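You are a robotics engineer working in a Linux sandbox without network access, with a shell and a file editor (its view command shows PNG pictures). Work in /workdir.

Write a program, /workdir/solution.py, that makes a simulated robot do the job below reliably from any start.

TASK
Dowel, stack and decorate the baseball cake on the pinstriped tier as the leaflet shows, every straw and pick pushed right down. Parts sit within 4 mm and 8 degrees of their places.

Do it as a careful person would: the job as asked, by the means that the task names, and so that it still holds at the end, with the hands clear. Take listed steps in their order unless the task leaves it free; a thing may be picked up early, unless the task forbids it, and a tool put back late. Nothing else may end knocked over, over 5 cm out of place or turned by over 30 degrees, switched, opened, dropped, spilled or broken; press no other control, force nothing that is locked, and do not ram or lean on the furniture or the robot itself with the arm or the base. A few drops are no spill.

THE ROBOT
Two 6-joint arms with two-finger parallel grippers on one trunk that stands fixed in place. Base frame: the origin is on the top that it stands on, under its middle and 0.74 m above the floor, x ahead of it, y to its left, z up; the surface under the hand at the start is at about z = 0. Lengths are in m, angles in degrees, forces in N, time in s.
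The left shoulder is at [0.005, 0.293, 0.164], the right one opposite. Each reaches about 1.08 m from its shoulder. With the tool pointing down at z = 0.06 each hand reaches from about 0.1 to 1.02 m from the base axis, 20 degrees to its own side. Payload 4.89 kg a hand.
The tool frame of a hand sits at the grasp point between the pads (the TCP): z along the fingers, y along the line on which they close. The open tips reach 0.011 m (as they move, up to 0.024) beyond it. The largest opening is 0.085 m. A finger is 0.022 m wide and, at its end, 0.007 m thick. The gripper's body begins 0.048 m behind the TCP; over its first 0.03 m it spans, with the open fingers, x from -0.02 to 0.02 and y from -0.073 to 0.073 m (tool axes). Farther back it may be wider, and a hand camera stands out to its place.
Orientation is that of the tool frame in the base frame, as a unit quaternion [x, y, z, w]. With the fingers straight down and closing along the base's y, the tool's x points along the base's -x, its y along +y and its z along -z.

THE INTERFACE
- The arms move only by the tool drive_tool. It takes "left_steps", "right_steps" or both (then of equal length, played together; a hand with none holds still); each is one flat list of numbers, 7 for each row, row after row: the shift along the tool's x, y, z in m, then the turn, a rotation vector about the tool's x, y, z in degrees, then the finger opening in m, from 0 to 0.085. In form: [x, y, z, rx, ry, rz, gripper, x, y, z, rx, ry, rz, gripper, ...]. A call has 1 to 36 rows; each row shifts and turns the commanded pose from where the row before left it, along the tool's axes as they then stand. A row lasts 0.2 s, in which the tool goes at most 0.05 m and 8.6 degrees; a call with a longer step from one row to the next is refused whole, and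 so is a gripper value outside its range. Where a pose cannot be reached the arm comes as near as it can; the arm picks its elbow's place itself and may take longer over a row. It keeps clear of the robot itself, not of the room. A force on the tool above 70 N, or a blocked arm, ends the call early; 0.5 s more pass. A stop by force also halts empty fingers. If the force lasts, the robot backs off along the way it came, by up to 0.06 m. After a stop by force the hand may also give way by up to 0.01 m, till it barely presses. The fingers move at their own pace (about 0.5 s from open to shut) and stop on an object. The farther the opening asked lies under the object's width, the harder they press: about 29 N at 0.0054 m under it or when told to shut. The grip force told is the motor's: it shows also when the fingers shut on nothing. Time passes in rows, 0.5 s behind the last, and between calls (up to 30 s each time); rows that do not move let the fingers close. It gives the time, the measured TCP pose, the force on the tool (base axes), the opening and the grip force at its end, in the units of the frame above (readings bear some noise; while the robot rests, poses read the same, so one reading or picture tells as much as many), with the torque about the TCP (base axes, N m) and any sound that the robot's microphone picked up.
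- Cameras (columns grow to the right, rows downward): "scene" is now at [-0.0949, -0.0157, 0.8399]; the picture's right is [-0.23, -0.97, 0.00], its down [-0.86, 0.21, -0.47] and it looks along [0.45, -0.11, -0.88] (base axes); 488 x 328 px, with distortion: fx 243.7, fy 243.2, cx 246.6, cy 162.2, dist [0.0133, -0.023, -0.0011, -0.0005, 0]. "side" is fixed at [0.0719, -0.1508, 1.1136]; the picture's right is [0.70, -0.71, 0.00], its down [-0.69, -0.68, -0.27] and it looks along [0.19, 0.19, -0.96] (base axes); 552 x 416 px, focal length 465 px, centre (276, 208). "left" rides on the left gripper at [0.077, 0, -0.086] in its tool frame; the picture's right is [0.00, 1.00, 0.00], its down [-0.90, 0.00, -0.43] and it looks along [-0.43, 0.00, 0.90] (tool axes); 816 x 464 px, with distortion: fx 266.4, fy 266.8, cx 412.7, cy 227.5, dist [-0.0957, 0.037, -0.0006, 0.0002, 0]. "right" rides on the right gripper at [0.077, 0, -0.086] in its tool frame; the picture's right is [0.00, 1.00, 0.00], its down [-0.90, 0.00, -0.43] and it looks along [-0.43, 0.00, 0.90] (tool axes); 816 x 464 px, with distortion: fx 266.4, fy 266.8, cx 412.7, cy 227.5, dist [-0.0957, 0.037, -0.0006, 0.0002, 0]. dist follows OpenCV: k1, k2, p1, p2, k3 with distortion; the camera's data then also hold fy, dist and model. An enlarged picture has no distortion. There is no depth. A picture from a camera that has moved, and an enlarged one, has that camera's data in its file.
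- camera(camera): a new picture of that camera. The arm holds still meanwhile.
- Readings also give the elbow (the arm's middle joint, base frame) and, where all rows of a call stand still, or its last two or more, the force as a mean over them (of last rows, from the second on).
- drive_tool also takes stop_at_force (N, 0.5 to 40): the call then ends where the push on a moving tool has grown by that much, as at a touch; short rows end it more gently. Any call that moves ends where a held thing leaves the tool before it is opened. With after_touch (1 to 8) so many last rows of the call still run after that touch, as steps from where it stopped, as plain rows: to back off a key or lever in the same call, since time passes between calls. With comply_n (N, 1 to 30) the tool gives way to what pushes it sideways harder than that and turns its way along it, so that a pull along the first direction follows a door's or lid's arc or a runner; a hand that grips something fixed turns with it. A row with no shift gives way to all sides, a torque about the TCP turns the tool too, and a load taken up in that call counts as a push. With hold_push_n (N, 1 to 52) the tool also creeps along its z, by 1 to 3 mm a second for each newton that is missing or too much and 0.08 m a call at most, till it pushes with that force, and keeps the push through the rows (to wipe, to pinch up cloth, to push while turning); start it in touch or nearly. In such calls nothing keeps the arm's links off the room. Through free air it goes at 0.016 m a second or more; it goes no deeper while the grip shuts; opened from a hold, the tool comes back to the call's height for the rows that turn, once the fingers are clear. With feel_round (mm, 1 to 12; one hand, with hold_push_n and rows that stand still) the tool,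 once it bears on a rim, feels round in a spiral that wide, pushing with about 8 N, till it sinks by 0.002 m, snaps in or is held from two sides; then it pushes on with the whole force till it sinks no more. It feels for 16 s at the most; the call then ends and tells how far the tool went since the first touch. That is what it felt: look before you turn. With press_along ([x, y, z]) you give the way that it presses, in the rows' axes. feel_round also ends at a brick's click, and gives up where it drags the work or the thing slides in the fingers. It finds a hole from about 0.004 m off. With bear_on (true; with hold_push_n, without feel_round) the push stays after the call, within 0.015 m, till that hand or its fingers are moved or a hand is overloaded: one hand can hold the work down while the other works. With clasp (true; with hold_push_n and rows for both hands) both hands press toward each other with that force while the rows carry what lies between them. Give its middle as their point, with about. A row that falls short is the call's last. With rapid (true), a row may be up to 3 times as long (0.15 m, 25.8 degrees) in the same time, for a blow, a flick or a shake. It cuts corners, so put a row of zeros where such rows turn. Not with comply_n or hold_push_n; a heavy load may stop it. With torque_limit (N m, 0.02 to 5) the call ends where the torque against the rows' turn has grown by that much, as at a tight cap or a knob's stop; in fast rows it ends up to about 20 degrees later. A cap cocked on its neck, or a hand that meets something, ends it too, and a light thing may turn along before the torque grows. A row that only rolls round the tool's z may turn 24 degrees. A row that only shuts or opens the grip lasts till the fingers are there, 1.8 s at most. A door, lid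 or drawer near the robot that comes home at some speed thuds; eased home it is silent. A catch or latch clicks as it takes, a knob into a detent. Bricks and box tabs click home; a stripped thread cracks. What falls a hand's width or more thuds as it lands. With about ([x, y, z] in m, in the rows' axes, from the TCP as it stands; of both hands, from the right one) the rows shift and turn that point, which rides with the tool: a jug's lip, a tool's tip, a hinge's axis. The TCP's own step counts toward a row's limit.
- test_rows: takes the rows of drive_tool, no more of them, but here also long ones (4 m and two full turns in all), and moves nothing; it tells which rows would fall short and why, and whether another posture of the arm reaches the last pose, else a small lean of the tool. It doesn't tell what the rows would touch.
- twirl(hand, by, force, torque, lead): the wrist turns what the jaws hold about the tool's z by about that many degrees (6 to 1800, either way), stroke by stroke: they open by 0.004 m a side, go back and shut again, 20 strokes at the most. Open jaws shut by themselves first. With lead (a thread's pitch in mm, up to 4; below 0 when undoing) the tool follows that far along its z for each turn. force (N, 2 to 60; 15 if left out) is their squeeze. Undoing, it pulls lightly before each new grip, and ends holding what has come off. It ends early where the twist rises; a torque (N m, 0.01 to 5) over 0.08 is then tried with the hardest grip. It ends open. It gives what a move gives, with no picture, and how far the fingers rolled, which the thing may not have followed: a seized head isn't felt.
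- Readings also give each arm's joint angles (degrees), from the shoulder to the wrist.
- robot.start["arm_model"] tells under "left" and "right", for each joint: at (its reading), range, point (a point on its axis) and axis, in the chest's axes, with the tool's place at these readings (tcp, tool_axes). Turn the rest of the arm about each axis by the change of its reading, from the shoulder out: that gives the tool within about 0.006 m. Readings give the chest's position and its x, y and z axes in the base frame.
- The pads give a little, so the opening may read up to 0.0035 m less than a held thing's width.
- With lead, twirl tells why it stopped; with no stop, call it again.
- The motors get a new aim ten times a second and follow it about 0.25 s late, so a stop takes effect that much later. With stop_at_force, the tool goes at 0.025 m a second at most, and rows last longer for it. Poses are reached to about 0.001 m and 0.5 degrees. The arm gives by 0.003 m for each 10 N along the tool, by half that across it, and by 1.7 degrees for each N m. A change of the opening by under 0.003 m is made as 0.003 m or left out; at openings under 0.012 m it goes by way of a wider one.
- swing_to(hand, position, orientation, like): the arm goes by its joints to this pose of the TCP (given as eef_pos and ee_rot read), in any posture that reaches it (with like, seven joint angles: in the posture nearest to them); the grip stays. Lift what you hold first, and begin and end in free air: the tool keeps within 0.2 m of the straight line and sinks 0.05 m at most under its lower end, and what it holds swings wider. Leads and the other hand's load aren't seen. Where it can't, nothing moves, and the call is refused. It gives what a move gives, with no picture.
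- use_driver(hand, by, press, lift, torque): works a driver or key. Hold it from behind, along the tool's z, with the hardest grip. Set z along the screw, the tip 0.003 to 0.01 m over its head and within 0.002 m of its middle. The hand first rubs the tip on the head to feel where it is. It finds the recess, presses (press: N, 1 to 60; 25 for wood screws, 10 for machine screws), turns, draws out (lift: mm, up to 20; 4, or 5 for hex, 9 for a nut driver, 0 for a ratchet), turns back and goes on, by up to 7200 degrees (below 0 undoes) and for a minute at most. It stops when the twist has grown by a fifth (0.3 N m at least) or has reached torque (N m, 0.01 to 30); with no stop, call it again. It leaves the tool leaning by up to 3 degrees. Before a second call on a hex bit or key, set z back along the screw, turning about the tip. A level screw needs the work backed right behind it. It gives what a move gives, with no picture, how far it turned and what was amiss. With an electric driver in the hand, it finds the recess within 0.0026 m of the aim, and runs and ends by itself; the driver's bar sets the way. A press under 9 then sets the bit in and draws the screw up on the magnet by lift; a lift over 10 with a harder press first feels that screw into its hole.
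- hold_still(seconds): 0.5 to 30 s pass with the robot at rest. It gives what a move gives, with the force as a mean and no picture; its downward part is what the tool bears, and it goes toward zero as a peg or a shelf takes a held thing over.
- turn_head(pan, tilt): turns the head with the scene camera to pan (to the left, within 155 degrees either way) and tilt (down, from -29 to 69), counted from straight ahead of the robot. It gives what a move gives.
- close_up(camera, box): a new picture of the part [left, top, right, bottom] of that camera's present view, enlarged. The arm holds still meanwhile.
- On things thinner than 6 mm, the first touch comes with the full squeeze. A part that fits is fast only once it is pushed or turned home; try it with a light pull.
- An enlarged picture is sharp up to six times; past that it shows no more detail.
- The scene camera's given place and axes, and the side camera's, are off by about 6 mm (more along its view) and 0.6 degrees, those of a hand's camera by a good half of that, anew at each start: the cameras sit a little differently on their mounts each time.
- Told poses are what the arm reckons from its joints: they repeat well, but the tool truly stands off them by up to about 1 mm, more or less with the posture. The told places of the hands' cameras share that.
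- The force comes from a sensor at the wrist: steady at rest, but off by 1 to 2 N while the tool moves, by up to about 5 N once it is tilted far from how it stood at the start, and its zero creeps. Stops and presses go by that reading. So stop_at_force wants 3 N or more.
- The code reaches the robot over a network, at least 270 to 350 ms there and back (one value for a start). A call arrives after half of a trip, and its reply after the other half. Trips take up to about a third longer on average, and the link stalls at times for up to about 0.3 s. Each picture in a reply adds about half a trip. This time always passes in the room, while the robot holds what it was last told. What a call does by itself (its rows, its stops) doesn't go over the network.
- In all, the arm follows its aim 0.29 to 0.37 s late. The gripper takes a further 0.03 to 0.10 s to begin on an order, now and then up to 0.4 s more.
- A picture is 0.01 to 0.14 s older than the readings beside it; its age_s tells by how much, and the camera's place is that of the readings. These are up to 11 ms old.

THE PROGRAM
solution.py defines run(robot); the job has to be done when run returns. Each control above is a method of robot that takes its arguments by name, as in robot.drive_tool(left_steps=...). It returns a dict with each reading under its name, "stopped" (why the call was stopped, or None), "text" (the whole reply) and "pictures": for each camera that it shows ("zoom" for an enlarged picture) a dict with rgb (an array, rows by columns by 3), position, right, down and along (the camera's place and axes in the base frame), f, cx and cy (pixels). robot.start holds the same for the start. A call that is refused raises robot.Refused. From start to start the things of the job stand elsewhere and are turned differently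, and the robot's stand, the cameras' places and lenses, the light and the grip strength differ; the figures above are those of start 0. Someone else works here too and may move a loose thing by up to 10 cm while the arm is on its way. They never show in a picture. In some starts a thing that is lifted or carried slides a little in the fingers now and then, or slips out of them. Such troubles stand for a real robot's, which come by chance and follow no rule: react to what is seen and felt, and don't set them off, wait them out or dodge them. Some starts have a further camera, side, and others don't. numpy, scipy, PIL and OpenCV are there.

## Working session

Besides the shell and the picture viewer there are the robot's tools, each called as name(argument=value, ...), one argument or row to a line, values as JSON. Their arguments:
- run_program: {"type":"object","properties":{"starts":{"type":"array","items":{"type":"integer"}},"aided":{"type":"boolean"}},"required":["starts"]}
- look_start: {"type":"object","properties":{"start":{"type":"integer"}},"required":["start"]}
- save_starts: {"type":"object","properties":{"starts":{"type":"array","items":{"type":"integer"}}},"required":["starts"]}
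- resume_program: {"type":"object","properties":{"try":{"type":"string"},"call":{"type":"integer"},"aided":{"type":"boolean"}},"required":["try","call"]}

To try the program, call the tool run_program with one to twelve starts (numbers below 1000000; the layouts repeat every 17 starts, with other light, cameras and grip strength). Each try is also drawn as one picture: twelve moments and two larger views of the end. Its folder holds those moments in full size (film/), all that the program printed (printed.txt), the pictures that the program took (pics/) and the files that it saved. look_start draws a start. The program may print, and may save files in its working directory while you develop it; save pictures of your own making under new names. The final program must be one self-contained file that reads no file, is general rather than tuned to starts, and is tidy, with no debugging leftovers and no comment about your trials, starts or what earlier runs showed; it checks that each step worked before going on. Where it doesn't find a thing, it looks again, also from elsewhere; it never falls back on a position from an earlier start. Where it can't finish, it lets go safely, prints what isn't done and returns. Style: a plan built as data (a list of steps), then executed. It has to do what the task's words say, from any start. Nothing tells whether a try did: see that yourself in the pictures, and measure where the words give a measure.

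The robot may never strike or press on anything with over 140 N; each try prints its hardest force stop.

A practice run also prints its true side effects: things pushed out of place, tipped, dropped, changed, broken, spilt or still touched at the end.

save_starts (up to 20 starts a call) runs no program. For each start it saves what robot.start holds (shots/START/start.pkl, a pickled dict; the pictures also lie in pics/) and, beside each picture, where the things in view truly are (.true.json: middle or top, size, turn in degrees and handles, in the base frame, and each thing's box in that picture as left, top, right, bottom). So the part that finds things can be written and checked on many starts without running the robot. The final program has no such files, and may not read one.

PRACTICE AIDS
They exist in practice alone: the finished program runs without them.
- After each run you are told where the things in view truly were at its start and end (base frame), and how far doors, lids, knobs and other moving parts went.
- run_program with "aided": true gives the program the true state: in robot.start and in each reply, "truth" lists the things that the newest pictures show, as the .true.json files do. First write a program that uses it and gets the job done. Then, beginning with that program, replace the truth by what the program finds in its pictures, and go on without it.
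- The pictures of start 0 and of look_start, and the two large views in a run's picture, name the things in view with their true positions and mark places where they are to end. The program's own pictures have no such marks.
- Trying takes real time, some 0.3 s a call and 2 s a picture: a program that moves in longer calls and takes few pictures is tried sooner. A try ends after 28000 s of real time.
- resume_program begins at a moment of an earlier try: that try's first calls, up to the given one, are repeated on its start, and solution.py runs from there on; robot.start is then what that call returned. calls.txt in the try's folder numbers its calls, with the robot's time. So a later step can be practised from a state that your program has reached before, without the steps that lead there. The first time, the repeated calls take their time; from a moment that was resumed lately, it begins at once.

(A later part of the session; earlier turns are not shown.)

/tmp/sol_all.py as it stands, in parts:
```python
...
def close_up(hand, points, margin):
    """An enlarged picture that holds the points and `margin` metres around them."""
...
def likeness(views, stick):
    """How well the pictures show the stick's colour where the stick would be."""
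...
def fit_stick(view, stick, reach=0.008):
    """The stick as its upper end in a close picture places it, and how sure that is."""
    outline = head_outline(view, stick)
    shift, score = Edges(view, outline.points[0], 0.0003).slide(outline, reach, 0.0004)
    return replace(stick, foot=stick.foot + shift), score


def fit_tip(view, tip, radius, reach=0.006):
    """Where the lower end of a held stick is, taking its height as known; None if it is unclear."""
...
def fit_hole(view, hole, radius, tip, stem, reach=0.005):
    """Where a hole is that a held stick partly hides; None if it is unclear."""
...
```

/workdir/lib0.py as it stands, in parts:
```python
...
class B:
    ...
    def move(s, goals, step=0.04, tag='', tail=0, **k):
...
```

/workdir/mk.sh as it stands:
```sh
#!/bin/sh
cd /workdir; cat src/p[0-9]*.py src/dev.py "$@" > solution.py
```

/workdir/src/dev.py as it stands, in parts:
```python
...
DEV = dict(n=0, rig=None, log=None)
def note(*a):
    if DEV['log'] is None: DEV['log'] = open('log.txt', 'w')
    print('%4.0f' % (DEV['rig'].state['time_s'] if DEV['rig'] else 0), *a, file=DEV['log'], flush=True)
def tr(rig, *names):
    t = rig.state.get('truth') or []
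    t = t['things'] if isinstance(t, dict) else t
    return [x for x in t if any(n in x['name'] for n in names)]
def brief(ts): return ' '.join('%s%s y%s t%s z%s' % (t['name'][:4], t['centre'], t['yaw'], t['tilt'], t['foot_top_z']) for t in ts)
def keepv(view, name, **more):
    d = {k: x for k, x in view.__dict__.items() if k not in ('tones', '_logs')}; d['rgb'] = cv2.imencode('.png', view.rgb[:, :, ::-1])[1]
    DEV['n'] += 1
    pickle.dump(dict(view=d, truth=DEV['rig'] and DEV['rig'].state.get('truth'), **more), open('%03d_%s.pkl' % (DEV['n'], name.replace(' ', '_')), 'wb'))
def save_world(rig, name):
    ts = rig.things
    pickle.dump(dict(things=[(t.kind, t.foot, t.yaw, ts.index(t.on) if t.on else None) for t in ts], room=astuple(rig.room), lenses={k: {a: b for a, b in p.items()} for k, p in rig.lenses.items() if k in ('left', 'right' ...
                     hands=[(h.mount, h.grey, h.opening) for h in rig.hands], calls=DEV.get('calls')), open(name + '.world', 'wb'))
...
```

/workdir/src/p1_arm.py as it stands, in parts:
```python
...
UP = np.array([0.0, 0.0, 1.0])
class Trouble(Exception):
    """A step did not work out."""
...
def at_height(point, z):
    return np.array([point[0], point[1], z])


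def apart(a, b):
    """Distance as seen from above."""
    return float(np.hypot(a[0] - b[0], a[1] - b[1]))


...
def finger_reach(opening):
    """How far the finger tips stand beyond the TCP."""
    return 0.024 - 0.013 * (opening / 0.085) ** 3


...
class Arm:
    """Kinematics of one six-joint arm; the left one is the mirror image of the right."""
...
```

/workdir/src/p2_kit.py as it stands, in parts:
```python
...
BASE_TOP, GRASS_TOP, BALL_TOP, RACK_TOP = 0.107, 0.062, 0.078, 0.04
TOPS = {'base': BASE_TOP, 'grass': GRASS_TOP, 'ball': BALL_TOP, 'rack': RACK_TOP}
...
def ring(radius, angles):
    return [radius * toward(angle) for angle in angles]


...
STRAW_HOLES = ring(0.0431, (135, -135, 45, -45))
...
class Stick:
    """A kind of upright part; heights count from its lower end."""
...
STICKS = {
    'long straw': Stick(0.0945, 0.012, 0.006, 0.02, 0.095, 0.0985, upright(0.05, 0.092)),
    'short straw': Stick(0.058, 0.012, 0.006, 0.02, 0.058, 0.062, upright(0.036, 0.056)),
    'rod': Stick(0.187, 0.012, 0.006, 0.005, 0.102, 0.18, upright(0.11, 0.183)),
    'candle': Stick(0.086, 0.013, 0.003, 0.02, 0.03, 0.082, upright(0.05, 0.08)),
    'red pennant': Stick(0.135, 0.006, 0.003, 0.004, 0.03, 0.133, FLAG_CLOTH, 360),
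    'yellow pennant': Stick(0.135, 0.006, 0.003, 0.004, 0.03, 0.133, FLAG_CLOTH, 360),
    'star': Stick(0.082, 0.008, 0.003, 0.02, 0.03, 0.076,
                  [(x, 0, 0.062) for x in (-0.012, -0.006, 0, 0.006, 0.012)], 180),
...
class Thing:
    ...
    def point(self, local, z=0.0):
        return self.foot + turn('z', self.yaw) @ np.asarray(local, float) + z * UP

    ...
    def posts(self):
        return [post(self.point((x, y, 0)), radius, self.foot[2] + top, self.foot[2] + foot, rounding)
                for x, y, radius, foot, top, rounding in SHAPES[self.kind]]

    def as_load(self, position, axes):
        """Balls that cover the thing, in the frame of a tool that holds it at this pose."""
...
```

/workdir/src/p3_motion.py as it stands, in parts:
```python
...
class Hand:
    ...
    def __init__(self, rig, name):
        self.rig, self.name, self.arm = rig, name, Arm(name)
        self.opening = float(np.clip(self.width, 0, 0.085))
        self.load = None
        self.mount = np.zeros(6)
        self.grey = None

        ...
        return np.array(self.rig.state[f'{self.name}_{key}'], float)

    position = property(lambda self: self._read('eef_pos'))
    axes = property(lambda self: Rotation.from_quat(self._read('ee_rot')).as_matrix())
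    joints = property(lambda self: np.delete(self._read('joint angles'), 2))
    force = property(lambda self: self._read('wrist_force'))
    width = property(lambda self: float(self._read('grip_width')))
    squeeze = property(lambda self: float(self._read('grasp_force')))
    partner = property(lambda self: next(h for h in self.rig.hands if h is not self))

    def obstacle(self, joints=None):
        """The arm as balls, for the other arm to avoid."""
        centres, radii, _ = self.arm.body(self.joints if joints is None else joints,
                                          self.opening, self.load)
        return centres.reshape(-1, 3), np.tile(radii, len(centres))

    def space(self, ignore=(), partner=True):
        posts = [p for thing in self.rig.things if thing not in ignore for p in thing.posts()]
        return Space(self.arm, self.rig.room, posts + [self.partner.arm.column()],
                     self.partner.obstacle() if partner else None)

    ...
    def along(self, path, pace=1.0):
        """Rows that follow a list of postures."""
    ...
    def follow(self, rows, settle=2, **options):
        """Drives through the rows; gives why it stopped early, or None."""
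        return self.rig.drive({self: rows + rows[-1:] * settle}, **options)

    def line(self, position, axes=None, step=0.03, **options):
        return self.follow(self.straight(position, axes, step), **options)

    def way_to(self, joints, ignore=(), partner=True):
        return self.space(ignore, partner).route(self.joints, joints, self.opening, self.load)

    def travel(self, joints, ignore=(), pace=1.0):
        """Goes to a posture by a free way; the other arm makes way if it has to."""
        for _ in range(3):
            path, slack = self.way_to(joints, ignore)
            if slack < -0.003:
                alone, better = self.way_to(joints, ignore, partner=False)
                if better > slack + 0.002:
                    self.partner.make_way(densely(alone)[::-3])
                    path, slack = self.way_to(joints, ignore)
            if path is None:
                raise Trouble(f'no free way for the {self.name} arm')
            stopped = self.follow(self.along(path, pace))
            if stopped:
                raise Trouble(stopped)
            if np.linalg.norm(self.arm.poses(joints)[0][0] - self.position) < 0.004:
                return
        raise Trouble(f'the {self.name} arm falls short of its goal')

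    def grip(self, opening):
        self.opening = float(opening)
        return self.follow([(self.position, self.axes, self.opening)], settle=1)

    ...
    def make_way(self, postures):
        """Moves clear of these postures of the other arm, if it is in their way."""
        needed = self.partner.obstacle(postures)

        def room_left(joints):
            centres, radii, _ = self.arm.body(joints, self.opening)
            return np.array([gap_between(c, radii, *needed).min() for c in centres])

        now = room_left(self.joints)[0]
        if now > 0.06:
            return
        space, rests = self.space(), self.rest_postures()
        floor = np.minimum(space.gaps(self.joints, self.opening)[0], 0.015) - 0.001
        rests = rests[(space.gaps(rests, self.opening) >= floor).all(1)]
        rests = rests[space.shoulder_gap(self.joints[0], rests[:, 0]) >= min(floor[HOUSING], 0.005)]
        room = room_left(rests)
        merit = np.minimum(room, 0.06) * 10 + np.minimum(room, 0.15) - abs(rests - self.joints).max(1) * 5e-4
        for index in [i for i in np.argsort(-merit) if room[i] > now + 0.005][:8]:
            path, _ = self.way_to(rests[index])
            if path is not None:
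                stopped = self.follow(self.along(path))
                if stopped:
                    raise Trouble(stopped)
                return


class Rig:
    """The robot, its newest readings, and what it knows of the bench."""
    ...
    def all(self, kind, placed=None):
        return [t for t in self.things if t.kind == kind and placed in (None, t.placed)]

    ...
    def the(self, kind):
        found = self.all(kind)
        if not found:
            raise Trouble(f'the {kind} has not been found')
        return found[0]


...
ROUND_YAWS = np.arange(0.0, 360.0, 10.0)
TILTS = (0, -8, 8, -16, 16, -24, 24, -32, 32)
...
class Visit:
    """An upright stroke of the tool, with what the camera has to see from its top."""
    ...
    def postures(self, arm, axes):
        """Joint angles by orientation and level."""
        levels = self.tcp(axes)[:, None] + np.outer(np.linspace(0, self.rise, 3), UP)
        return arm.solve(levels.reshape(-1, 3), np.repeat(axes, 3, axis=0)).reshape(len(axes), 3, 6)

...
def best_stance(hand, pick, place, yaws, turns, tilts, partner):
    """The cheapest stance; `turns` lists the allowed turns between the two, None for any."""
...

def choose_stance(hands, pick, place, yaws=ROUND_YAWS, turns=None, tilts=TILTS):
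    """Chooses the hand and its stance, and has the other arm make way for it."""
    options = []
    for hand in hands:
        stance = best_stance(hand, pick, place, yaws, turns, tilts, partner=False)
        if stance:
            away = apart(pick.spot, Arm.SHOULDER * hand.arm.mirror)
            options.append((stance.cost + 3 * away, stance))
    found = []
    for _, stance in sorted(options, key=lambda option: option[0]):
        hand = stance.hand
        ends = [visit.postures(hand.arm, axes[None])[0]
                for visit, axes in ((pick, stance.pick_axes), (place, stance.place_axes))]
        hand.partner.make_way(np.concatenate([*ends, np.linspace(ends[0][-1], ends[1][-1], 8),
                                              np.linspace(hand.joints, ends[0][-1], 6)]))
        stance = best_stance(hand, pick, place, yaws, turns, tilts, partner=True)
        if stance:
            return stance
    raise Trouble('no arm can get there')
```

```bash
cd /workdir && grep -l "home" runs/*/log.txt; grep -h -E "pre|grip|entry|home" runs/022_start0/log.txt | cut -c1-150 | tail -44; cat e14.py e10.py e16.py
```

```text
runs/021_start34/log.txt
runs/021_start35/log.txt
runs/021_start39/log.txt
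def run(robot):
    rig = DEV['rig'] = Rig(robot)
    steps = [(find_things,), (check_cameras,), (measure_things,)]
    steps += [(set_stick, 'long straw', 'base', h) for h in STRAW_HOLES[:2]] + [(set_stick, 'rod', 'base', np.zeros(3))]
    steps += [(set_stick, 'candle', 'base', h) for h in CANDLE_HOLES[:2]]
    steps += [(set_stick, 'red pennant', 'base', PENNANT_HOLES[0], -90), (set_stick, 'star', 'base', PENNANT_HOLES[1], 90)]
    for i, (f, *a) in enumerate(steps):
        note('==', f.__name__, *a[:1])
        try: f(rig, *a)
        except Trouble as e:
            print('TROUBLE', f.__name__, a[:1], e); return
        save_world(rig, 'w%02d' % i)
def run(robot):
    rig = Rig(robot); R, L = rig.right, rig.left
    true_world(rig, TRUTHS[4])
    b = rig.the('base'); az = 140; W = 0.03
    axes = fingers_down(az + 180, 6)
    spot = b.foot + 0.145 * toward(az) + 0.03 * UP
    v = Visit(spot + 0.02 * UP, 0.14, W, [])
    q = v.postures(L.arm, axes[None])[0]; print(q)
    R.make_way(q); print(R.joints)
    L.opening = W; print(L.space().gaps(q, W))
    L.travel(q[-1]); L.line(spot + 0.003 * UP); show(L)
    L.line(spot - 0.012 * UP, step=0.001, stop_at_force=4); show(L, 'table')
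    L.line(L.position + 0.002 * UP); show(L)
    snap(rig, "left", "push0", [250, 140, 570, 320])
    for k in range(5):
        L.line(L.position - 0.018 * toward(az), step=0.004); show(L)
        snap(rig, 'left', 'push%d' % (k + 1)); print(brief(tr(rig, 'pinstr')))
    L.line(L.position + 0.01 * toward(az) + 0.01 * UP); L.line(L.position + 0.12 * UP + 0.03 * toward(az))
def run(robot):
    rig = DEV['rig'] = Rig(robot); n = true_world(rig); h = rig.left
    def seen(name, p):
        close_up(h, p, 0.09); ts = tr(rig, name)
        return min(ts, key=lambda t: np.linalg.norm(np.array(t['centre']) - p)) if ts else None
    stick = rig.the('rod'); k = STICKS['rod']; out = ['rod']
    pick = Visit(stick.foot + k.grip * UP, 0.045, 0.03, [], [stick])
    st = choose_stance([h], pick, pick, tilts=(0,)); h.opening = 0.03
    h.travel(pick.postures(h.arm, st.pick_axes[None])[0, -1])
    for _ in range(8):
        h.line(pick.spot, st.pick_axes, step=0.01); h.grip(0.007)
        s = h.line(pick.spot + 0.15 * UP, st.pick_axes, step=0.02)
        t = seen('rod', h.position - 0.05 * UP)
        out.append('[%s z%.0f %s]' % (s and s[11:17] + ' w%.1f %.0fN' % (h.width * 1000, h.squeeze), (h.position - pick.spot)[2] * 1000, t and ((t['centre'] - h.position + 0.0865 * UP) * 1000).round().astype(int)))
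        if h.squeeze > 2: h.line(pick.spot + 0.045 * UP, st.pick_axes); h.line(pick.spot + 0.012 * UP, st.pick_axes, step=0.004, stop_at_force=5)
        h.grip(0.03); h.line(pick.spot + 0.045 * UP, st.pick_axes)
        t = seen('rod', stick.top)
        if not (t and np.linalg.norm(t['centre'] - stick.foot - 0.0935 * UP) < 0.004): out.append('GONE'); break
    note(*out)
    h.line(h.position + 0.05 * UP)
    h = rig.right; ball = rig.the('ball')
    v = Visit(ball.foot + 0.06 * UP, 0.2, 0.085, [], [ball])
    st = choose_stance([h], v, v, tilts=(0,)); h.opening = 0.085
    h.travel(v.postures(h.arm, st.pick_axes[None])[0, 1]); out = []
    for i in range(16):
        t = seen('baseball', ball.top); ball.foot = at_height(t['centre'], 0)
        if t['tilt'] > 5: out.append('tipped'); break
        h.line(ball.foot + 0.064 * UP, st.pick_axes)
        h.line(ball.foot + 0.054 * UP, st.pick_axes, step=0.001, stop_at_force=3); h.grip(0.0755); p = h.position
        o = '%.0fN' % h.squeeze
        for d, step in (([0, 0, 0.18], (0.005, 0.02)[i % 2]), ([0, 0, 0.01], 0.02), ([0, 0, 0], 0.003)):
            s = h.line(p + d, st.pick_axes, step=step)
            if s: o += '[%s z%.0f %.1f %.0fN]' % ('up' if d[2] > 0.1 else 'down', (h.position - p)[2] * 1000, h.width * 1000, h.squeeze); break
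        h.grip(0.085); h.line(at_height(h.position, 0.11)); out.append(o)
    note(*out)grep: runs/022_start0/log.txt: No such file or directory
```

```bash
cd /workdir && cut -c1-140 runs/021_start35/log.txt | tail -72 | grep -v -E "==|mouth|tipoff"
```

```text
  95 tip 0.61 [(-0.1, 1.24)] -0.7
  95 hole 1.12 [-0.6  1.6] 0.37
 102 entry None [-0.3  0.1 -2.2] [-0.8 -0.4  0.1]
 107 home None [  0.4  -0.  -72.4] [-1.6 -0.7  0. ]
 114 pre long straw left 0 1.13 1.0 [ 0.6 -0.2]
 119 down None [-0.5  0.1 -0.8] [0.1 0.8 0. ]
 120 grip 0.0119 18.1 [0.3 0.9 0.1]
 123 lift None 0.0119 17.8 [-0.2  0.  -0.9]
 127 tip 0.66 [(-0.4, 1.19)] -0.4
 127 hole 1.1 [-0.9  1.7] 0.37
 134 entry None [ 0.1  0.  -2.7] [ 0.3  0.2 -0.4]
 139 home None [  0.7   0.1 -72.8] [0.4 0.7 0.4]
 147 pre rod left 0 0.5 0.97 [-0.1 -0.4]
 152 down None [-0.1  0.5  0.1] [-0.7 -0.9 -0.2]
 154 grip 0.0119 17.6 [-0.6 -0.8  0.1]
 156 lift None 0.0119 18.1 [-1.2 -0.2 -0.3]
 160 tip 0.37 [(0.3, 1.04)] -0.1
 160 hole 0.95 [-0.3  1.4] 0.35
 167 entry None [ 0.3 -0.6 -3.1] [ 1.2  0.6 -0.5]
 189 home stopped in row 25 (left hand): the force on the tool changed by as much as was asked; the commanded pose now lies on the row's lin
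 202 pre candle left 0 0.85 1.0 [0.  1.2]
 207 down None [ 0.2 -0.6  0.3] [-0.5 -0.3  0.9]
 209 grip 0.0129 19.1 [-0.7 -0.1  0.6]
 211 lift None 0.0129 18.8 [-0.5  0.1 -0.1]
 215 tip 0.25 [(0.5, 0.44), (-0.8, 0.25), (-2.9, 0.24)] -0.6
 215 hole 1.09 [-0.8  1.4] 0.2
 222 entry None [-0.  -0.1 -3. ] [ 0.6 -0.4 -0.7]
 228 home stopped in row 23 (left hand): the force on the tool changed by as much as was asked; the commanded pose now lies on the row's lin
 244 pre candle right 8 0.88 1.0 [0.7 0.1]
 249 down None [-0.4 -0.5  0.3] [-0.1 -0.4 -0.5]
 250 grip 0.0129 18.9 [-0.3  0.2 -1.1]
 253 lift None 0.0129 18.5 [ 0.  -0.1 -2.1]
 259 tip 0.3 [(-0.7, 0.25)] -2.0
 259 hole 1.07 [ 0.1 -0.2] 0.23
 266 entry None [ 0.4  0.1 -2.8] [ 0.5 -0.1  1.2]
 271 home stopped in row 23 (right hand): the force on the tool changed by as much as was asked; the commanded pose now lies on the row's li
 280 pre red pennant right 0 0.69 1.0 [2.6 4.2]
 285 down None [ 0.6 -0.4  0.3] [ 0.1 -0.1  0.1]
 286 grip 0.0056 5.1 [-1.2 -0.1  0.6]
 289 lift None 0.0056 5.2 [ 0.2 -0.4 -0.3]
 293 tip 0.35 [(-4.6, 0.99)] -1.2
 293 hole 1.13 [ 0.  -0.1] 0.42
 300 entry None [ 0.5  0.2 -2.9] [-0.3  0.1  0.8]
 306 home stopped in row 24 (right hand): the force on the tool changed by as much as was asked; the commanded pose now lies on the row's li
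 315 pre star right 0 0.93 1.0 [0.5 0. ]
 320 down None [ 0.1 -0.2  0.3] [ 0.1 -0.3  0.6]
 321 grip 0.0076 4.3 [-0.5 -0.1  0.6]
 324 lift None 0.0076 4.0 [ 0.4 -0.6  0. ]
 328 tip 0.28 [(0.3, 0.55)] -0.7
 328 hole 1.16 [ 0.1 -0.1] 0.13
 335 entry None [-0.6 -0.1 -3.4] [ 0.2  0.6 -0.3]
 340 home stopped in row 23 (right hand): the force on the tool changed by as much as was asked; the commanded pose now lies on the row's li
```

```bash
cd /workdir && grep -rhoE "stopped[^\"]{0,200}" runs/*/printed.txt runs/*/log.txt 2>/dev/null | sed -E 's/[0-9]+/N/g' | cut -c1-220 | sort | uniq -c | sort -rn | head -12; grep -n "def carry" -A16 lib*.py e*.py 2>/dev/null | head -30; cat runs/011_start0/printed.txt | cut -c1-260 | head -40
```

```text
      7 stopped in row N (right hand): the force on the tool changed by as much as was asked; the commanded pose now lies on the row's line, as far along as the tool got
      4 stopped in row N (right hand): the force on the tool passed its limit at N N (the readings are from after the stop); the commanded pose is now the measured one
      2 stopped in row N (right hand): the held thing left the tool; the commanded pose is now the measured one N.N N.NN FN.N [N.N, N.N]
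      2 stopped in row N (right hand): the held thing left the tool; the commanded pose is now the measured one N.N N.NN F-N.N [N.N, N.N]
      1 stopped', 'text', 'time_s', 'left_eef_pos', 'left_ee_rot', 'left_wrist_force', 'left_wrist_torque', 'left_grip_width', 'left_grasp_force', 'left_joint angles', 'left_elbow', 'right_eef_pos', 'right_ee_rot', 
      1 stopped in row N (right hand): the held thing left the tool; the commanded pose is now the measured one
      1 stopped in row N (right hand): the force on the tool changed by as much as was asked; the commanded pose now lies on the row's line, as far along as the tool got [ -N.N  -N.N -N.N] [ N.N -N.N -N.N]
      1 stopped in row N (right hand): the force on the tool changed by as much as was asked; the commanded pose now lies on the row's line, as far along as the tool got [ -N.N  -N.N -N. ] [ N.N  N.  -N.N]
      1 stopped in row N (right hand): the force on the tool changed by as much as was asked; the commanded pose now lies on the row's line, as far along as the tool got [ -N.N   N.N -N. ] [-N.N  N.N  N. ]
      1 stopped in row N (right hand): the force on the tool changed by as much as was asked; the commanded pose now lies on the row's line, as far along as the tool got [  N.N  -N.N -N.N] [-N.N -N.N -N.N]
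      1 stopped in row N (right hand): the force on the tool changed by as much as was asked; the commanded pose now lies on the row's line, as far along as the tool got [  N.N  -N.N -N.N] [ N.N -N.N  N.N]
      1 stopped in row N (right hand): the arm was blocked (upper arm on something outside); the commanded pose is now the measured one pins[N.N, -N.N, N.N] y-N.N tN
lib0.py:70:def carry(b, mid, d, turn=0, n=5, tag='', **k):
lib0.py-71-    for h in ('left','right'):
lib0.py-72-        p,R=b.pose(h); rows=[]
lib0.py-73-        for i in range(n):
lib0.py-74-            rows+=list(R.T@A(d,float)/n)+list(R.T@A([0,0,turn/n]))+[b.open[h]]
lib0.py-75-            R=Rz(turn/n)@R
lib0.py-76-        k[h+'_steps']=[float(v) for v in rows]
lib0.py-77-    p,R=b.pose('right')
lib0.py-78-    r=b.call('drive_tool',about=[float(v) for v in R.T@(A(mid)-p)],**k)
lib0.py-79-    b.show('left',tag); b.show('right',tag)
lib0.py-80-    print('   gap',np.linalg.norm(b.pose('left')[0]-b.pose('right')[0]).round(4), [l for l in r['text'].split('\n') if not l.startswith(('left_','right_','chest','head','time','left joints','right joints'))])
lib0.py-81-    return r
lib0.py-82-def snap(b,cam,name,box=None):
lib0.py-83-    r = b.call('camera',camera=cam) if box is None else b.call('close_up',camera=cam,box=box)
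lib0.py-84-    pic=r['pictures'][cam if box is None else 'zoom']
lib0.py-85-    pickle.dump(dict(pic=pic,last={k:v for k,v in b.last.items() if k!='pictures'},truth=b.truth), open(name+'.pkl','wb'))
lib0.py-86-    cv2.imwrite(name+'.png', pic['rgb'][:,:,::-1]); return pic
 t=3.2 dt=2.2 left p=[0.3984 0.2542 0.2898] z=[ 0.0049 -0.6188 -0.7855] F=[-0.6, 0.0, -1.3] T=[-0.15, -0.14, 0.06] w=0.0705 g=0.0 stop=None
 t=6.8 dt=2.8 right p=[0.3983 0.0879 0.29  ] z=[-0.0009  0.6177 -0.7864] F=[1.7, -1.3, 0.2] T=[0.13, 0.11, 0.18] w=0.0699 g=0.0 stop=None
 t=9.9 dt=3.4 left p=[0.3975 0.2452 0.0722] z=[ 0.     -0.6177 -0.7864] F=[-0.4, -0.1, -1.4] T=[-0.15, -0.12, 0.04] w=0.0705 g=0.1 stop=stopped in row 11 (right hand): the force on the tool passed its limit at 70 N (the readings are from after the stop); the c
 t=9.9 dt=3.4 right p=[0.399  0.0958 0.0735] z=[ 0.0027  0.6149 -0.7886] F=[1.0, -1.9, 2.8] T=[-0.1, 0.11, 0.14] w=0.0699 g=0.0 stop=stopped in row 11 (right hand): the force on the tool passed its limit at 70 N (the readings are from after the stop); the comm
[-19.1, -5.2, 0.0, 145.1, 125.6, 54.3, 66.3] [31.8, 23.8, 0.0, 122.6, 168.8, 58.6, 128.1]
 t=11.1 dt=1.8 left p=[0.3976 0.2451 0.0726] z=[-0.0013 -0.6188 -0.7856] F=[-0.4, 0.0, -1.5] T=[-0.18, -0.11, 0.05] w=0.0705 g=0.1 stop=None
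 t=11.1 dt=1.8 right p=[0.3987 0.0959 0.0739] z=[ 0.0022  0.6174 -0.7867] F=[1.4, -1.8, 2.1] T=[-0.02, 0.12, 0.17] w=0.0699 g=0.0 stop=None
 t=14.0 dt=4.0 left p=[0.3977 0.2385 0.049 ] z=[-0.0018 -0.6184 -0.7858] F=[0.1, -0.1, -2.0] T=[-0.2, -0.06, 0.0] w=0.0705 g=0.1 stop=stopped in row 9 (right hand): the force on the tool passed its limit at 70 N (the readings are from after the stop); the comm
 t=14.0 dt=4.0 right p=[0.3977 0.1009 0.0551] z=[ 0.0062  0.5768 -0.8168] F=[-0.2, -2.2, 2.6] T=[0.02, -0.02, 0.0] w=0.0699 g=0.0 stop=stopped in row 9 (right hand): the force on the tool passed its limit at 70 N (the readings are from after the stop); the com
clasp t=16.9 dt=4.1 left p=[0.3975 0.2328 0.0488] z=[-0.0009 -0.6184 -0.7858] F=[0.2, 2.1, -1.3] T=[-0.17, -0.11, 0.1] w=0.0705 g=0.6 stop=None
clasp t=16.9 dt=4.1 right p=[0.3974 0.1065 0.0562] z=[ 0.0036  0.5791 -0.8153] F=[-0.2, -2.7, 5.3] T=[-0.3, 0.13, 0.11] w=0.0705 g=0.6 stop=None
   gap 0.1265 ['stops so far: 2, the hardest at 70 N']
clasp t=18.7 dt=3.9 left p=[0.3978 0.2317 0.0493] z=[-0.0018 -0.6163 -0.7875] F=[-0.7, 3.0, -1.4] T=[-0.18, -0.11, 0.05] w=0.0708 g=0.9 stop=None
clasp t=18.7 dt=3.9 right p=[0.3978 0.1072 0.0563] z=[ 0.0067  0.5794 -0.815 ] F=[0.7, -5.1, 5.0] T=[-0.34, 0.19, -0.01] w=0.0705 g=1.1 stop=None
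   gap 0.1247 ['stops so far: 2, the hardest at 70 N']
    grass tier [0.398, 0.169, 0.031] -91.0 0 [0.0, 0.062]
lift t=21.6 dt=3.7 left p=[0.3978 0.2308 0.0683] z=[-0.0018 -0.6163 -0.7875] F=[0.3, 5.3, -4.1] T=[-0.15, -0.1, 0.02] w=0.0708 g=0.7 stop=None
lift t=21.6 dt=3.7 right p=[0.3976 0.1082 0.073 ] z=[ 0.0053  0.5827 -0.8127] F=[0.5, -6.5, -1.6] T=[0.07, 0.03, 0.1] w=0.0708 g=1.1 stop=None
   gap 0.1227 ['stops so far: 2, the hardest at 70 N']
 t=24.4 dt=3.8 left p=[0.3978 0.2307 0.0682] z=[-0.0018 -0.6163 -0.7875] F=[-0.1, 5.0, -4.2] T=[-0.17, -0.11, 0.03] w=0.0708 g=1.1 stop=None
 t=24.4 dt=3.8 right p=[0.3976 0.1083 0.073 ] z=[ 0.0049  0.5852 -0.8109] F=[0.6, -6.3, -1.8] T=[0.11, 0.0, 0.08] w=0.0705 g=0.9 stop=None
    grass tier [0.398, 0.169, 0.046] -91.0 0 [0.014, 0.077]
turn t=27.3 dt=3.1 left p=[0.3773 0.2271 0.0687] z=[ 0.213  -0.5798 -0.7864] F=[-1.3, 3.9, -4.1] T=[-0.12, -0.11, -0.02] w=0.0708 g=2.1 stop=None
turn t=27.3 dt=3.1 right p=[0.4191 0.1123 0.0729] z=[-0.1975  0.5512 -0.8107] F=[3.0, -5.8, -0.7] T=[0.08, 0.06, 0.05] w=0.0708 g=2.2 stop=None
   gap 0.1222 ['stops so far: 2, the hardest at 70 N']
    grass tier [0.398, 0.169, 0.045] -71.0 0 [0.014, 0.076]
down t=31.3 dt=4.5 left p=[0.3781 0.2275 0.0506] z=[ 0.2099 -0.5783 -0.7883] F=[-3.5, 7.1, 3.6] T=[-0.1, -0.1, 0.0] w=0.0687 g=5.3 stop=None
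down t=31.3 dt=4.5 right p=[0.4204 0.1118 0.0548] z=[-0.1978  0.5534 -0.8091] F=[2.2, -9.0, 4.5] T=[0.16, 0.03, 0.11] w=0.0696 g=3.4 stop=None
   gap 0.1233 ['stops so far: 2, the hardest at 70 N']
    grass tier [0.399, 0.169, 0.031] -71.0 0 [0.0, 0.062]
 t=33.4 dt=2.4 left p=[0.3727 0.2385 0.0488] z=[ 0.2076 -0.5799 -0.7878] F=[-0.5, -0.1, -1.2] T=[-0.1, -0.18, 0.03] w=0.0708 g=0.1 stop=None
 t=33.4 dt=2.4 right p=[0.4242 0.0991 0.0541] z=[-0.1965  0.5552 -0.8081] F=[1.6, -1.8, 0.9] T=[0.12, 0.08, 0.1] w=0.0711 g=0.0 stop=None
....................................................................................................................................................................................................................................................................
```

```bash
cd /workdir && python3 - <<'E'
f='src/p3_motion.py'; s=open(f).read()
s=s.replace("""        self.load = None
        self.mount = np.zeros(6)
""","""        self.held = self.load = self.hold = self.taken_from = None
        self.mount = np.zeros(6)
""")
s=s.replace("""    partner = property(lambda self: next(h for h in self.rig.hands if h is not self))
""","""    gripping = property(lambda self: self.squeeze > 2 and self.width > 0.003)
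    partner = property(lambda self: next(h for h in self.rig.hands if h is not self))
    held_foot = property(lambda self: self.position + self.axes @ self.hold)

    def take(self, thing):
        \"\"\"Notes that the thing now rides with this hand.\"\"\"
        self.held, self.taken_from = thing, self.joints
        self.load = thing.as_load(self.position, self.axes)
        self.note_foot(thing.foot)

    def note_foot(self, foot):
        self.hold = self.axes.T @ (foot - self.position)

    def release(self, opening):
        self.held = self.load = None
        self.grip(opening)
""")
s=s.replace("""        posts = [p for thing in self.rig.things if thing not in ignore for p in thing.posts()]
""","""        posts = [p for thing in self.rig.things if thing not in (*ignore, self.held) for p in thing.posts()]
""")
s=s.replace("""    def way_to(self, joints, ignore=(), partner=True):
""","""    def check(self, stopped):
        \"\"\"Raises if the held thing is gone, or if more than its sliding has stopped the move.\"\"\"
        if self.held and not self.gripping:
            raise Trouble(f'the {self.held.kind} has slipped out')
        if stopped and 'left the tool' not in stopped:
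            raise Trouble(stopped)

    def go(self, position, axes=None, step=0.03, **options):
        \"\"\"Goes along a straight line through free air.\"\"\"
        for _ in range(4):
            stopped = self.line(position, axes, step, **options)
            self.check(stopped)
            if not stopped:
                return

    def rise(self, height, step=0.03):
        self.go(self.position + height * UP, step=step)

    def feel(self, position, axes=None, step=0.001, force=3):
        \"\"\"Goes toward a place till it is there or touches something; tells whether it touched.\"\"\"
        for _ in range(4):
            stopped = self.line(position, axes, step, stop_at_force=force)
            if not stopped or 'left the tool' not in stopped:
                break
            self.check(stopped)
        return bool(stopped)

    def way_to(self, joints, ignore=(), partner=True):
""")
s=s.replace("""        for _ in range(3):
            path, slack = self.way_to(joints, ignore)
""","""        for _ in range(4):
            path, slack = self.way_to(joints, ignore)
""")
s=s.replace("""            stopped = self.follow(self.along(path, pace))
            if stopped:
                raise Trouble(stopped)
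""","""            self.check(self.follow(self.along(path, pace)))
""")
s=s.replace("""                stopped = self.follow(self.along(path))
                if stopped:
                    raise Trouble(stopped)
                return
""","""                self.check(self.follow(self.along(path)))
                return
""")
old=s[s.index("def choose_stance"):]
new='''def ranked_stances(hands, pick, place, yaws=ROUND_YAWS, turns=None, tilts=TILTS):
    """The best stance of each hand that has one if the other arm keeps away, the better first."""
    stances = [best_stance(hand, pick, place, yaws, turns, tilts, partner=False) for hand in hands]
    return sorted(filter(None, stances), key=lambda stance:
                  stance.cost + 3 * apart(pick.spot, Arm.SHOULDER * stance.hand.arm.mirror))


def choose_stance(hands, pick, place, yaws=ROUND_YAWS, turns=None, tilts=TILTS):
    """Chooses the hand and its stance, and has the other arm make way for it."""
    for stance in ranked_stances(hands, pick, place, yaws, turns, tilts):
        hand = stance.hand
        ends = [visit.postures(hand.arm, axes[None])[0]
                for visit, axes in ((pick, stance.pick_axes), (place, stance.place_axes))]
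        hand.partner.make_way(np.concatenate([*ends, np.linspace(ends[0][-1], ends[1][-1], 8),
                                              np.linspace(hand.joints, ends[0][-1], 6)]))
        stance = best_stance(hand, pick, place, yaws, turns, tilts, partner=True)
        if stance:
            start = pick.postures(hand.arm, stance.pick_axes[None])[0, -1]
            if hand.way_to(start, partner=False)[0] is not None:
                return stance
    raise Trouble('no arm can get there')
'''
s=s.replace(old,new)
open(f,'w').write(s)
E
cat > src/p7_sticks.py <<'E'


# ---------------------------------------------------------------- straws, rod and picks

STICK_OPENING, STICK_PINCH, HOVER = 0.03, 0.005, 0.014
DITHER = [np.zeros(3)] * 2 + ring(0.0014, (0, 180, 90, 270)) + ring(0.0028, range(0, 360, 60))


@dataclass
class Seat:
    """Where a kind of stick belongs: a hole of a tier, and the stick's turn against the tier."""
    kind: str
    tier: str
    hole: np.ndarray
    turn: float = 0.0

    def mouth(self, rig):
        return rig.the(self.tier).point(self.hole, TOPS[self.tier])

    def yaw(self, rig):
        return rig.the(self.tier).yaw + self.turn

    def occupant(self, rig):
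        return next((t for t in rig.all(self.kind, placed=True) if apart(t.foot, self.mouth(rig)) < 0.008), None)

    def fill(self, rig, stick):
        stick.foot = self.mouth(rig) - STICKS[self.kind].sink * UP
        stick.on, stick.yaw = rig.the(self.tier), self.yaw(rig)


def stick_job(rig, seat, stick):
    """The strokes that take a stick from its rack to a seat, and the yaws and turns that suit it."""
    kind, mouth = STICKS[stick.kind], seat.mouth(rig)
    pick = Visit(stick.foot + kind.grip * UP, max(RACK_TOP - kind.racked + 0.015, 0.045), STICK_OPENING,
                 [stick.top - 0.003 * UP], [stick])
    depth = min(kind.sink, kind.grip - finger_reach(0) - 0.002)
    place = Visit(mouth + (kind.grip - depth) * UP, depth + HOVER, kind.width + 0.012,
                  [mouth + 0.003 * UP], [stick], rig.the(seat.tier))
    if not kind.flat:
        return pick, place
    return (pick, place, stick.yaw + np.arange(180, 540, kind.flat),
            seat.yaw(rig) - stick.yaw + np.arange(0, 360, kind.flat))


def spare_sticks(rig, kind):
    """Those still in their rack, first the ones that are most in the right arm's way."""
    return sorted(rig.all(kind, placed=False), key=lambda stick: apart(stick.foot, Arm.SHOULDER))


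def rehearse_stick(rig, seat):
    for stick in spare_sticks(rig, seat.kind):
        if any(ranked_stances([hand], *stick_job(rig, seat, stick)) for hand in rig.hands):
            seat.fill(rig, stick)
            return True
    return False


def plan_stick(rig, seat):
    trouble = Trouble(f'no {seat.kind} is left')
    for stick in spare_sticks(rig, seat.kind):
        try:
            return stick, choose_stance(rig.hands, *stick_job(rig, seat, stick))
        except Trouble as error:
            trouble = error
    raise trouble


def take_stick(stance, stick, pick):
    """Draws the stick out of its rack."""
    hand, kind = stance.hand, STICKS[stick.kind]
    hand.opening = STICK_OPENING
    hand.travel(pick.postures(hand.arm, stance.pick_axes[None])[0, -1])
    view = close_up(hand, [stick.top, stick.top - 0.03 * UP], 0.035)
    seen, score = fit_stick(view, stick)
    keepv(view, 'pre_' + stick.kind, stick=stick.foot, yaw=stick.yaw, kind=stick.kind)  # dev
    note('pre', stick.kind, hand.name, stance.tilt, round(score, 2), round(likeness([view], seen), 2), ((seen.foot - stick.foot)[:2] * 1000).round(1))  # dev
    if score < 0.3 or likeness([view], seen) < 0.3:
        raise Trouble(f'the {stick.kind} is not where it was')
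    stick.foot = seen.foot
    spot, above = stick.foot + kind.grip * UP, hand.position[2]
    hand.go(at_height(spot, above - 0.008), stance.pick_axes)
    touched = hand.feel(spot, stance.pick_axes, step=0.005, force=5)
    if not touched:
        hand.grip(kind.width - STICK_PINCH)
    note('grip', touched, hand.width, hand.squeeze)  # dev
    if touched or not hand.gripping or abs(hand.width - kind.width) > 0.004:
        hand.release(STICK_OPENING)
        hand.go(at_height(hand.position, above))
        raise Trouble(f'the fingers have missed the {stick.kind}')
    hand.take(stick)
    hand.rise(pick.rise, step=0.015)


def aim_stick(hand, mouth):
    """Looks at the held stick's end and at the hole; gives the hole as seen, or None."""
    stem, tip = STICKS[hand.held.kind].stem, hand.held_foot
    view = close_up(hand, [tip + 0.025 * UP, mouth], 0.018)
    keepv(view, 'aim_' + hand.held.kind, tip=tip, hole=mouth, kind=hand.held.kind)  # dev
    seen = fit_tip(view, tip, stem)
    if seen is not None:
        hand.note_foot(seen)
    return fit_hole(view, mouth, stem + 0.0003, hand.held_foot, stem)


def enter_hole(hand, axes, mouth):
    """Puts the held stick's end into the hole; gives the TCP's place with that end at the mouth."""
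    mouth = aim_stick(hand, mouth)
    if mouth is None:
        raise Trouble('the hole is not where it was')
    for offset in DITHER:
        level = mouth + offset - axes @ hand.hold
        touched = (hand.feel(level + 0.007 * UP, axes, step=0.002)
                   or hand.feel(level - 0.004 * UP, axes, step=0.0007))
        note('entry', touched, ((hand.position - level) * 1000).round(1))  # dev
        if not touched:
            return level
        hand.note_foot(at_height(hand.held_foot, min(mouth[2], hand.held_foot[2] + 0.001)))
        hand.rise(0.009, step=0.004)
        aim_stick(hand, mouth)
    raise Trouble(f'the {hand.held.kind} does not find its hole')


def push_home(hand, axes, level):
    """Pushes a pick down till it bottoms, and a straw as far as the fingers can follow it."""
    kind = STICKS[hand.held.kind]
    limit = kind.grip - finger_reach(0) - 0.002
    free = min(kind.sink - 0.008, limit)
    hand.feel(level - free * UP, axes, step=0.003, force=4)
    for force in (4, 5.5):
        if limit > free:
            hand.feel(level - min(kind.sink + 0.008, limit) * UP, axes, force=force)
        depth = level[2] - hand.position[2]
        note('home', round(depth * 1000, 1), hand.force, bool(hand.rig.state['stopped']))  # dev
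        if depth > min(kind.sink, limit) - 0.0025:
            break


def pride(hand, stick):
    """How far a stick stands above its place, by a close picture; None if it is not seen there."""
    view = close_up(hand, [stick.top, stick.top + 0.012 * UP], 0.03)
    keepv(view, 'after_' + stick.kind, stick=stick.foot, yaw=stick.yaw, kind=stick.kind)  # dev
    return 0.0


def set_stick(rig, seat):
    stick, stance = plan_stick(rig, seat)
    hand, (pick, place, *_) = stance.hand, stick_job(rig, seat, stick)
    take_stick(stance, stick, pick)
    hand.travel(place.postures(hand.arm, stance.place_axes[None])[0, -1])
    level = enter_hole(hand, stance.place_axes, seat.mouth(rig))
    push_home(hand, stance.place_axes, level)
    mouth = level + stance.place_axes @ hand.hold
    hand.release(STICKS[stick.kind].width + 0.012)
    seat.fill(rig, stick)
    hand.rise(0.04)
    pride(hand, replace(stick, foot=at_height(mouth, stick.foot[2])))
    note('true', brief(tr(rig, stick.kind.split()[-1])[:0] + sorted(tr(rig, stick.kind.split()[-1]), key=lambda t: apart(t['centre'], mouth))[:1]), mouth)  # dev
E
python3 - <<'E'
f='/workdir/src/p2_kit.py'; s=open(f).read()
s=s.replace("Stick(0.187, 0.012, 0.006, 0.005, 0.102, 0.18,","Stick(0.187, 0.012, 0.006, 0.005, 0.095, 0.18,")
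s=s.replace("Stick(0.086, 0.013, 0.003, 0.02, 0.03,","Stick(0.086, 0.013, 0.003, 0.02, 0.022,")
s=s.replace("0.004, 0.03, 0.133","0.004, 0.022, 0.133").replace("0.003, 0.02, 0.03, 0.076","0.003, 0.02, 0.022, 0.076")
open(f,'w').write(s)
E
grep -n "Stick(" src/p2_kit.py
cat > e17.py <<'E'
def run(robot):
    rig = DEV['rig'] = Rig(robot)
    steps = [(find_things,), (check_cameras,), (measure_things,)]
    steps += [(set_stick, Seat('long straw', 'base', h)) for h in STRAW_HOLES] + [(set_stick, Seat('rod', 'base', np.zeros(3)))]
    for i, (f, *a) in enumerate(steps):
        note('==', f.__name__)
        try: f(rig, *a)
        except Trouble as e:
            print('TROUBLE', f.__name__, a[:1], e); return
    save_world(rig, 'w')
E
./mk.sh e17.py && python3 -c "import solution"
```

```text
44:    'long straw': Stick(0.0945, 0.012, 0.006, 0.02, 0.095, 0.0985, upright(0.05, 0.092)),
45:    'short straw': Stick(0.058, 0.012, 0.006, 0.02, 0.058, 0.062, upright(0.036, 0.056)),
46:    'rod': Stick(0.187, 0.012, 0.006, 0.005, 0.095, 0.18, upright(0.11, 0.183)),
47:    'candle': Stick(0.086, 0.013, 0.003, 0.02, 0.022, 0.082, upright(0.05, 0.08)),
48:    'red pennant': Stick(0.135, 0.006, 0.003, 0.004, 0.022, 0.133, FLAG_CLOTH, 360),
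49:    'yellow pennant': Stick(0.135, 0.006, 0.003, 0.004, 0.022, 0.133, FLAG_CLOTH, 360),
50:    'star': Stick(0.082, 0.008, 0.003, 0.02, 0.022, 0.076,
```

run_program(
  starts=[0],
  aided=true,
)

```text
start 0: the program ran to its end; ended at 262 s after 102 calls; force stops 0; side effects: none; picture: runs/026_start0/film.png
truly, at the start (base frame, m): pinstriped tier middle [0.359, -0.081, 0.054], turned -88.0 degrees; grass tier middle [0.398, 0.171, 0.031], turned -90.0 degrees; baseball tier middle [0.427, -0.385, 0.039], turned -58.0 degrees; long dowel straw middle [0.157, 0.104, 0.067], turned 93.0 degrees; long dowel straw middle [0.197, 0.199, 0.067], turned 93.0 degrees; long dowel straw middle [0.2, 0.153, 0.067], turned 93.0 degrees; long dowel straw middle [0.203, 0.107, 0.067], turned 93.0 degrees; short dowel straw middle [0.148, 0.242, 0.049], turned 93.0 degrees; short dowel straw middle [0.151, 0.196, 0.049], turned 93.0 degrees; short dowel straw middle [0.154, 0.15, 0.049], turned 93.0 degrees; centre rod middle [0.194, 0.245, 0.099], turned 93.0 degrees; bat candle middle [0.159, -0.284, 0.063], turned 118.0 degrees; bat candle middle [0.181, -0.325, 0.063], turned 118.0 degrees; bat candle middle [0.202, -0.365, 0.063], turned 118.0 degrees; bat candle middle [0.224, -0.406, 0.063], turned 118.0 degrees; bat candle middle [0.221, -0.303, 0.063], turned 118.0 degrees
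truly, at the end (base frame, m): pinstriped tier middle [0.359, -0.081, 0.054], turned -88.0 degrees; grass tier middle [0.398, 0.171, 0.031], turned -90.0 degrees; baseball tier middle [0.427, -0.385, 0.039], turned -58.0 degrees; long dowel straw middle [0.39, -0.11, 0.059], turned 103.0 degrees; long dowel straw middle [0.327, -0.052, 0.059], turned 79.0 degrees; long dowel straw middle [0.329, -0.112, 0.059], turned 81.0 degrees; long dowel straw middle [0.389, -0.049, 0.059], turned 99.0 degrees; short dowel straw middle [0.148, 0.242, 0.049], turned 94.0 degrees; short dowel straw middle [0.151, 0.196, 0.049], turned 94.0 degrees; short dowel straw middle [0.154, 0.15, 0.049], turned 94.0 degrees; centre rod middle [0.359, -0.081, 0.106], turned 64.0 degrees; bat candle middle [0.159, -0.284, 0.063], turned 118.0 degrees; bat candle middle [0.181, -0.325, 0.063], turned 118.0 degrees; bat candle middle [0.202, -0.365, 0.063], turned 118.0 degrees; bat candle middle [0.224, -0.406, 0.063], turned 118.0 degrees; bat candle middle [0.221, -0.303, 0.063], turned 118.0 degrees
```

```bash
cd /workdir && cut -c1-170 runs/026_start0/log.txt | tail -42; tail -3 runs/026_start0/calls.txt | cut -c1-200; ls runs/026_start0 | head -50 | tr '\n' ' '
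```

```text
  76 line [0. 1. 0.] [(0.082, 0.13)]
  76 measured base [ 0.3604 -0.0802] -178.1 grass [0.3973 0.1704] 59.8 rack [ 0.2132 -0.334 ] 118.0 rack [0.1748 0.1746] 93.5 ball [ 0.4281 -0.384 ] 213.0 Room(right_wall
  76 == set_stick
  83 pre long straw left 0 1.13 1.0 [ 0.5 -0.1]
  91 grip False 0.012 17.1
  96 tip 0.65 [(-0.3, 1.19)] -0.7
  96 hole 1.04 [-1.7 -0.8] 0.37
 104 entry False [ 0.1  0.4 -4.6]
 111 home 73.4 [ 0.5 -0.1  0.4] False
 114 true long[0.39, -0.11, 0.059] y103.0 t0 z[0.012, 0.107] [ 0.3901 -0.1105  0.107 ]
 114 == set_stick
 118 pre long straw left 0 1.13 1.0 [0.5 0. ]
 126 grip False 0.012 16.8
 132 tip 0.63 [(0.1, 1.18)] -0.8
 132 hole 1.06 [-1.6 -0.8] 0.37
 140 entry False [-0.6 -0.3 -4.3]
 146 home 73.5 [ 0.6 -0.1  0.4] False
 150 true long[0.389, -0.049, 0.059] y99.0 t0 z[0.012, 0.107] [ 0.3882 -0.0496  0.107 ]
 150 == set_stick
 154 pre long straw left 0 1.11 1.0 [0.7 0. ]
 162 grip False 0.012 17.5
 167 tip 0.62 [(-0.0, 1.24), (-4.4, 0.65)] -0.5
 167 hole 1.03 [-1.3 -0.8] 0.4
 175 entry False [-0.5  0.1 -4.3]
 182 home 73.4 [0.4 0.  0.2] False
 185 true long[0.329, -0.112, 0.059] y81.0 t0 z[0.012, 0.107] [ 0.3296 -0.1125  0.107 ]
 185 == set_stick
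 189 pre long straw left 0 1.12 1.0 [ 0.6 -0.2]
 197 grip False 0.012 17.5
 202 tip 0.65 [(0.1, 1.26), (-3.9, 0.47)] -0.1
 202 hole 1.03 [-1.4 -1. ] 0.4
 210 entry False [-0.3 -0.1 -4.4]
 216 home 73.0 [0.1 0.1 0.2] False
 220 true long[0.327, -0.052, 0.059] y79.0 t0 z[0.012, 0.107] [ 0.3275 -0.0518  0.107 ]
 220 == set_stick
 224 pre rod left 0 0.44 1.0 [ 0.7 -0.2]
 232 grip False 0.012 17.3
 238 tip 0.36 [(1.2, 1.2), (-4.1, 0.71)] -0.5
 238 hole 0.87 [-1.6 -1.2] 0.35
 246 entry False [-0.1 -0.1 -4.4]
 258 home 95.2 [-0.2  0.1  0.3] True
 261 true cent[0.359, -0.081, 0.106] y64.0 t0 z[0.012, 0.199] [ 0.3588 -0.0814  0.107 ]
100 259.0 s drive_tool
101 261.0 s drive_tool
102 261.3 s close_up
001_glance_left.pkl 002_glance_right.pkl 003_cal_left.pkl 004_cal_left.pkl 005_cal_left.pkl 006_cal_right.pkl 007_cal_right.pkl 008_cal_right.pkl 009_examine_ball.pkl 010_examine_rack.pkl 011_examine_base.pkl 012_examine_grass.pkl 013_examine_rack.pkl 014_leaflet.pkl 015_pre_long_straw.pkl 016_aim_long_straw.pkl 017_after_long_straw.pkl 018_pre_long_straw.pkl 019_aim_long_straw.pkl 020_after_long_straw.pkl 021_pre_long_straw.pkl 022_aim_long_straw.pkl 023_after_long_straw.pkl 024_pre_long_straw.pkl 025_aim_long_straw.pkl 026_after_long_straw.pkl 027_pre_rod.pkl 028_aim_rod.pkl 029_after_rod.pkl calls.txt film film.png log.txt pics printed.txt solution.py w.world 
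```

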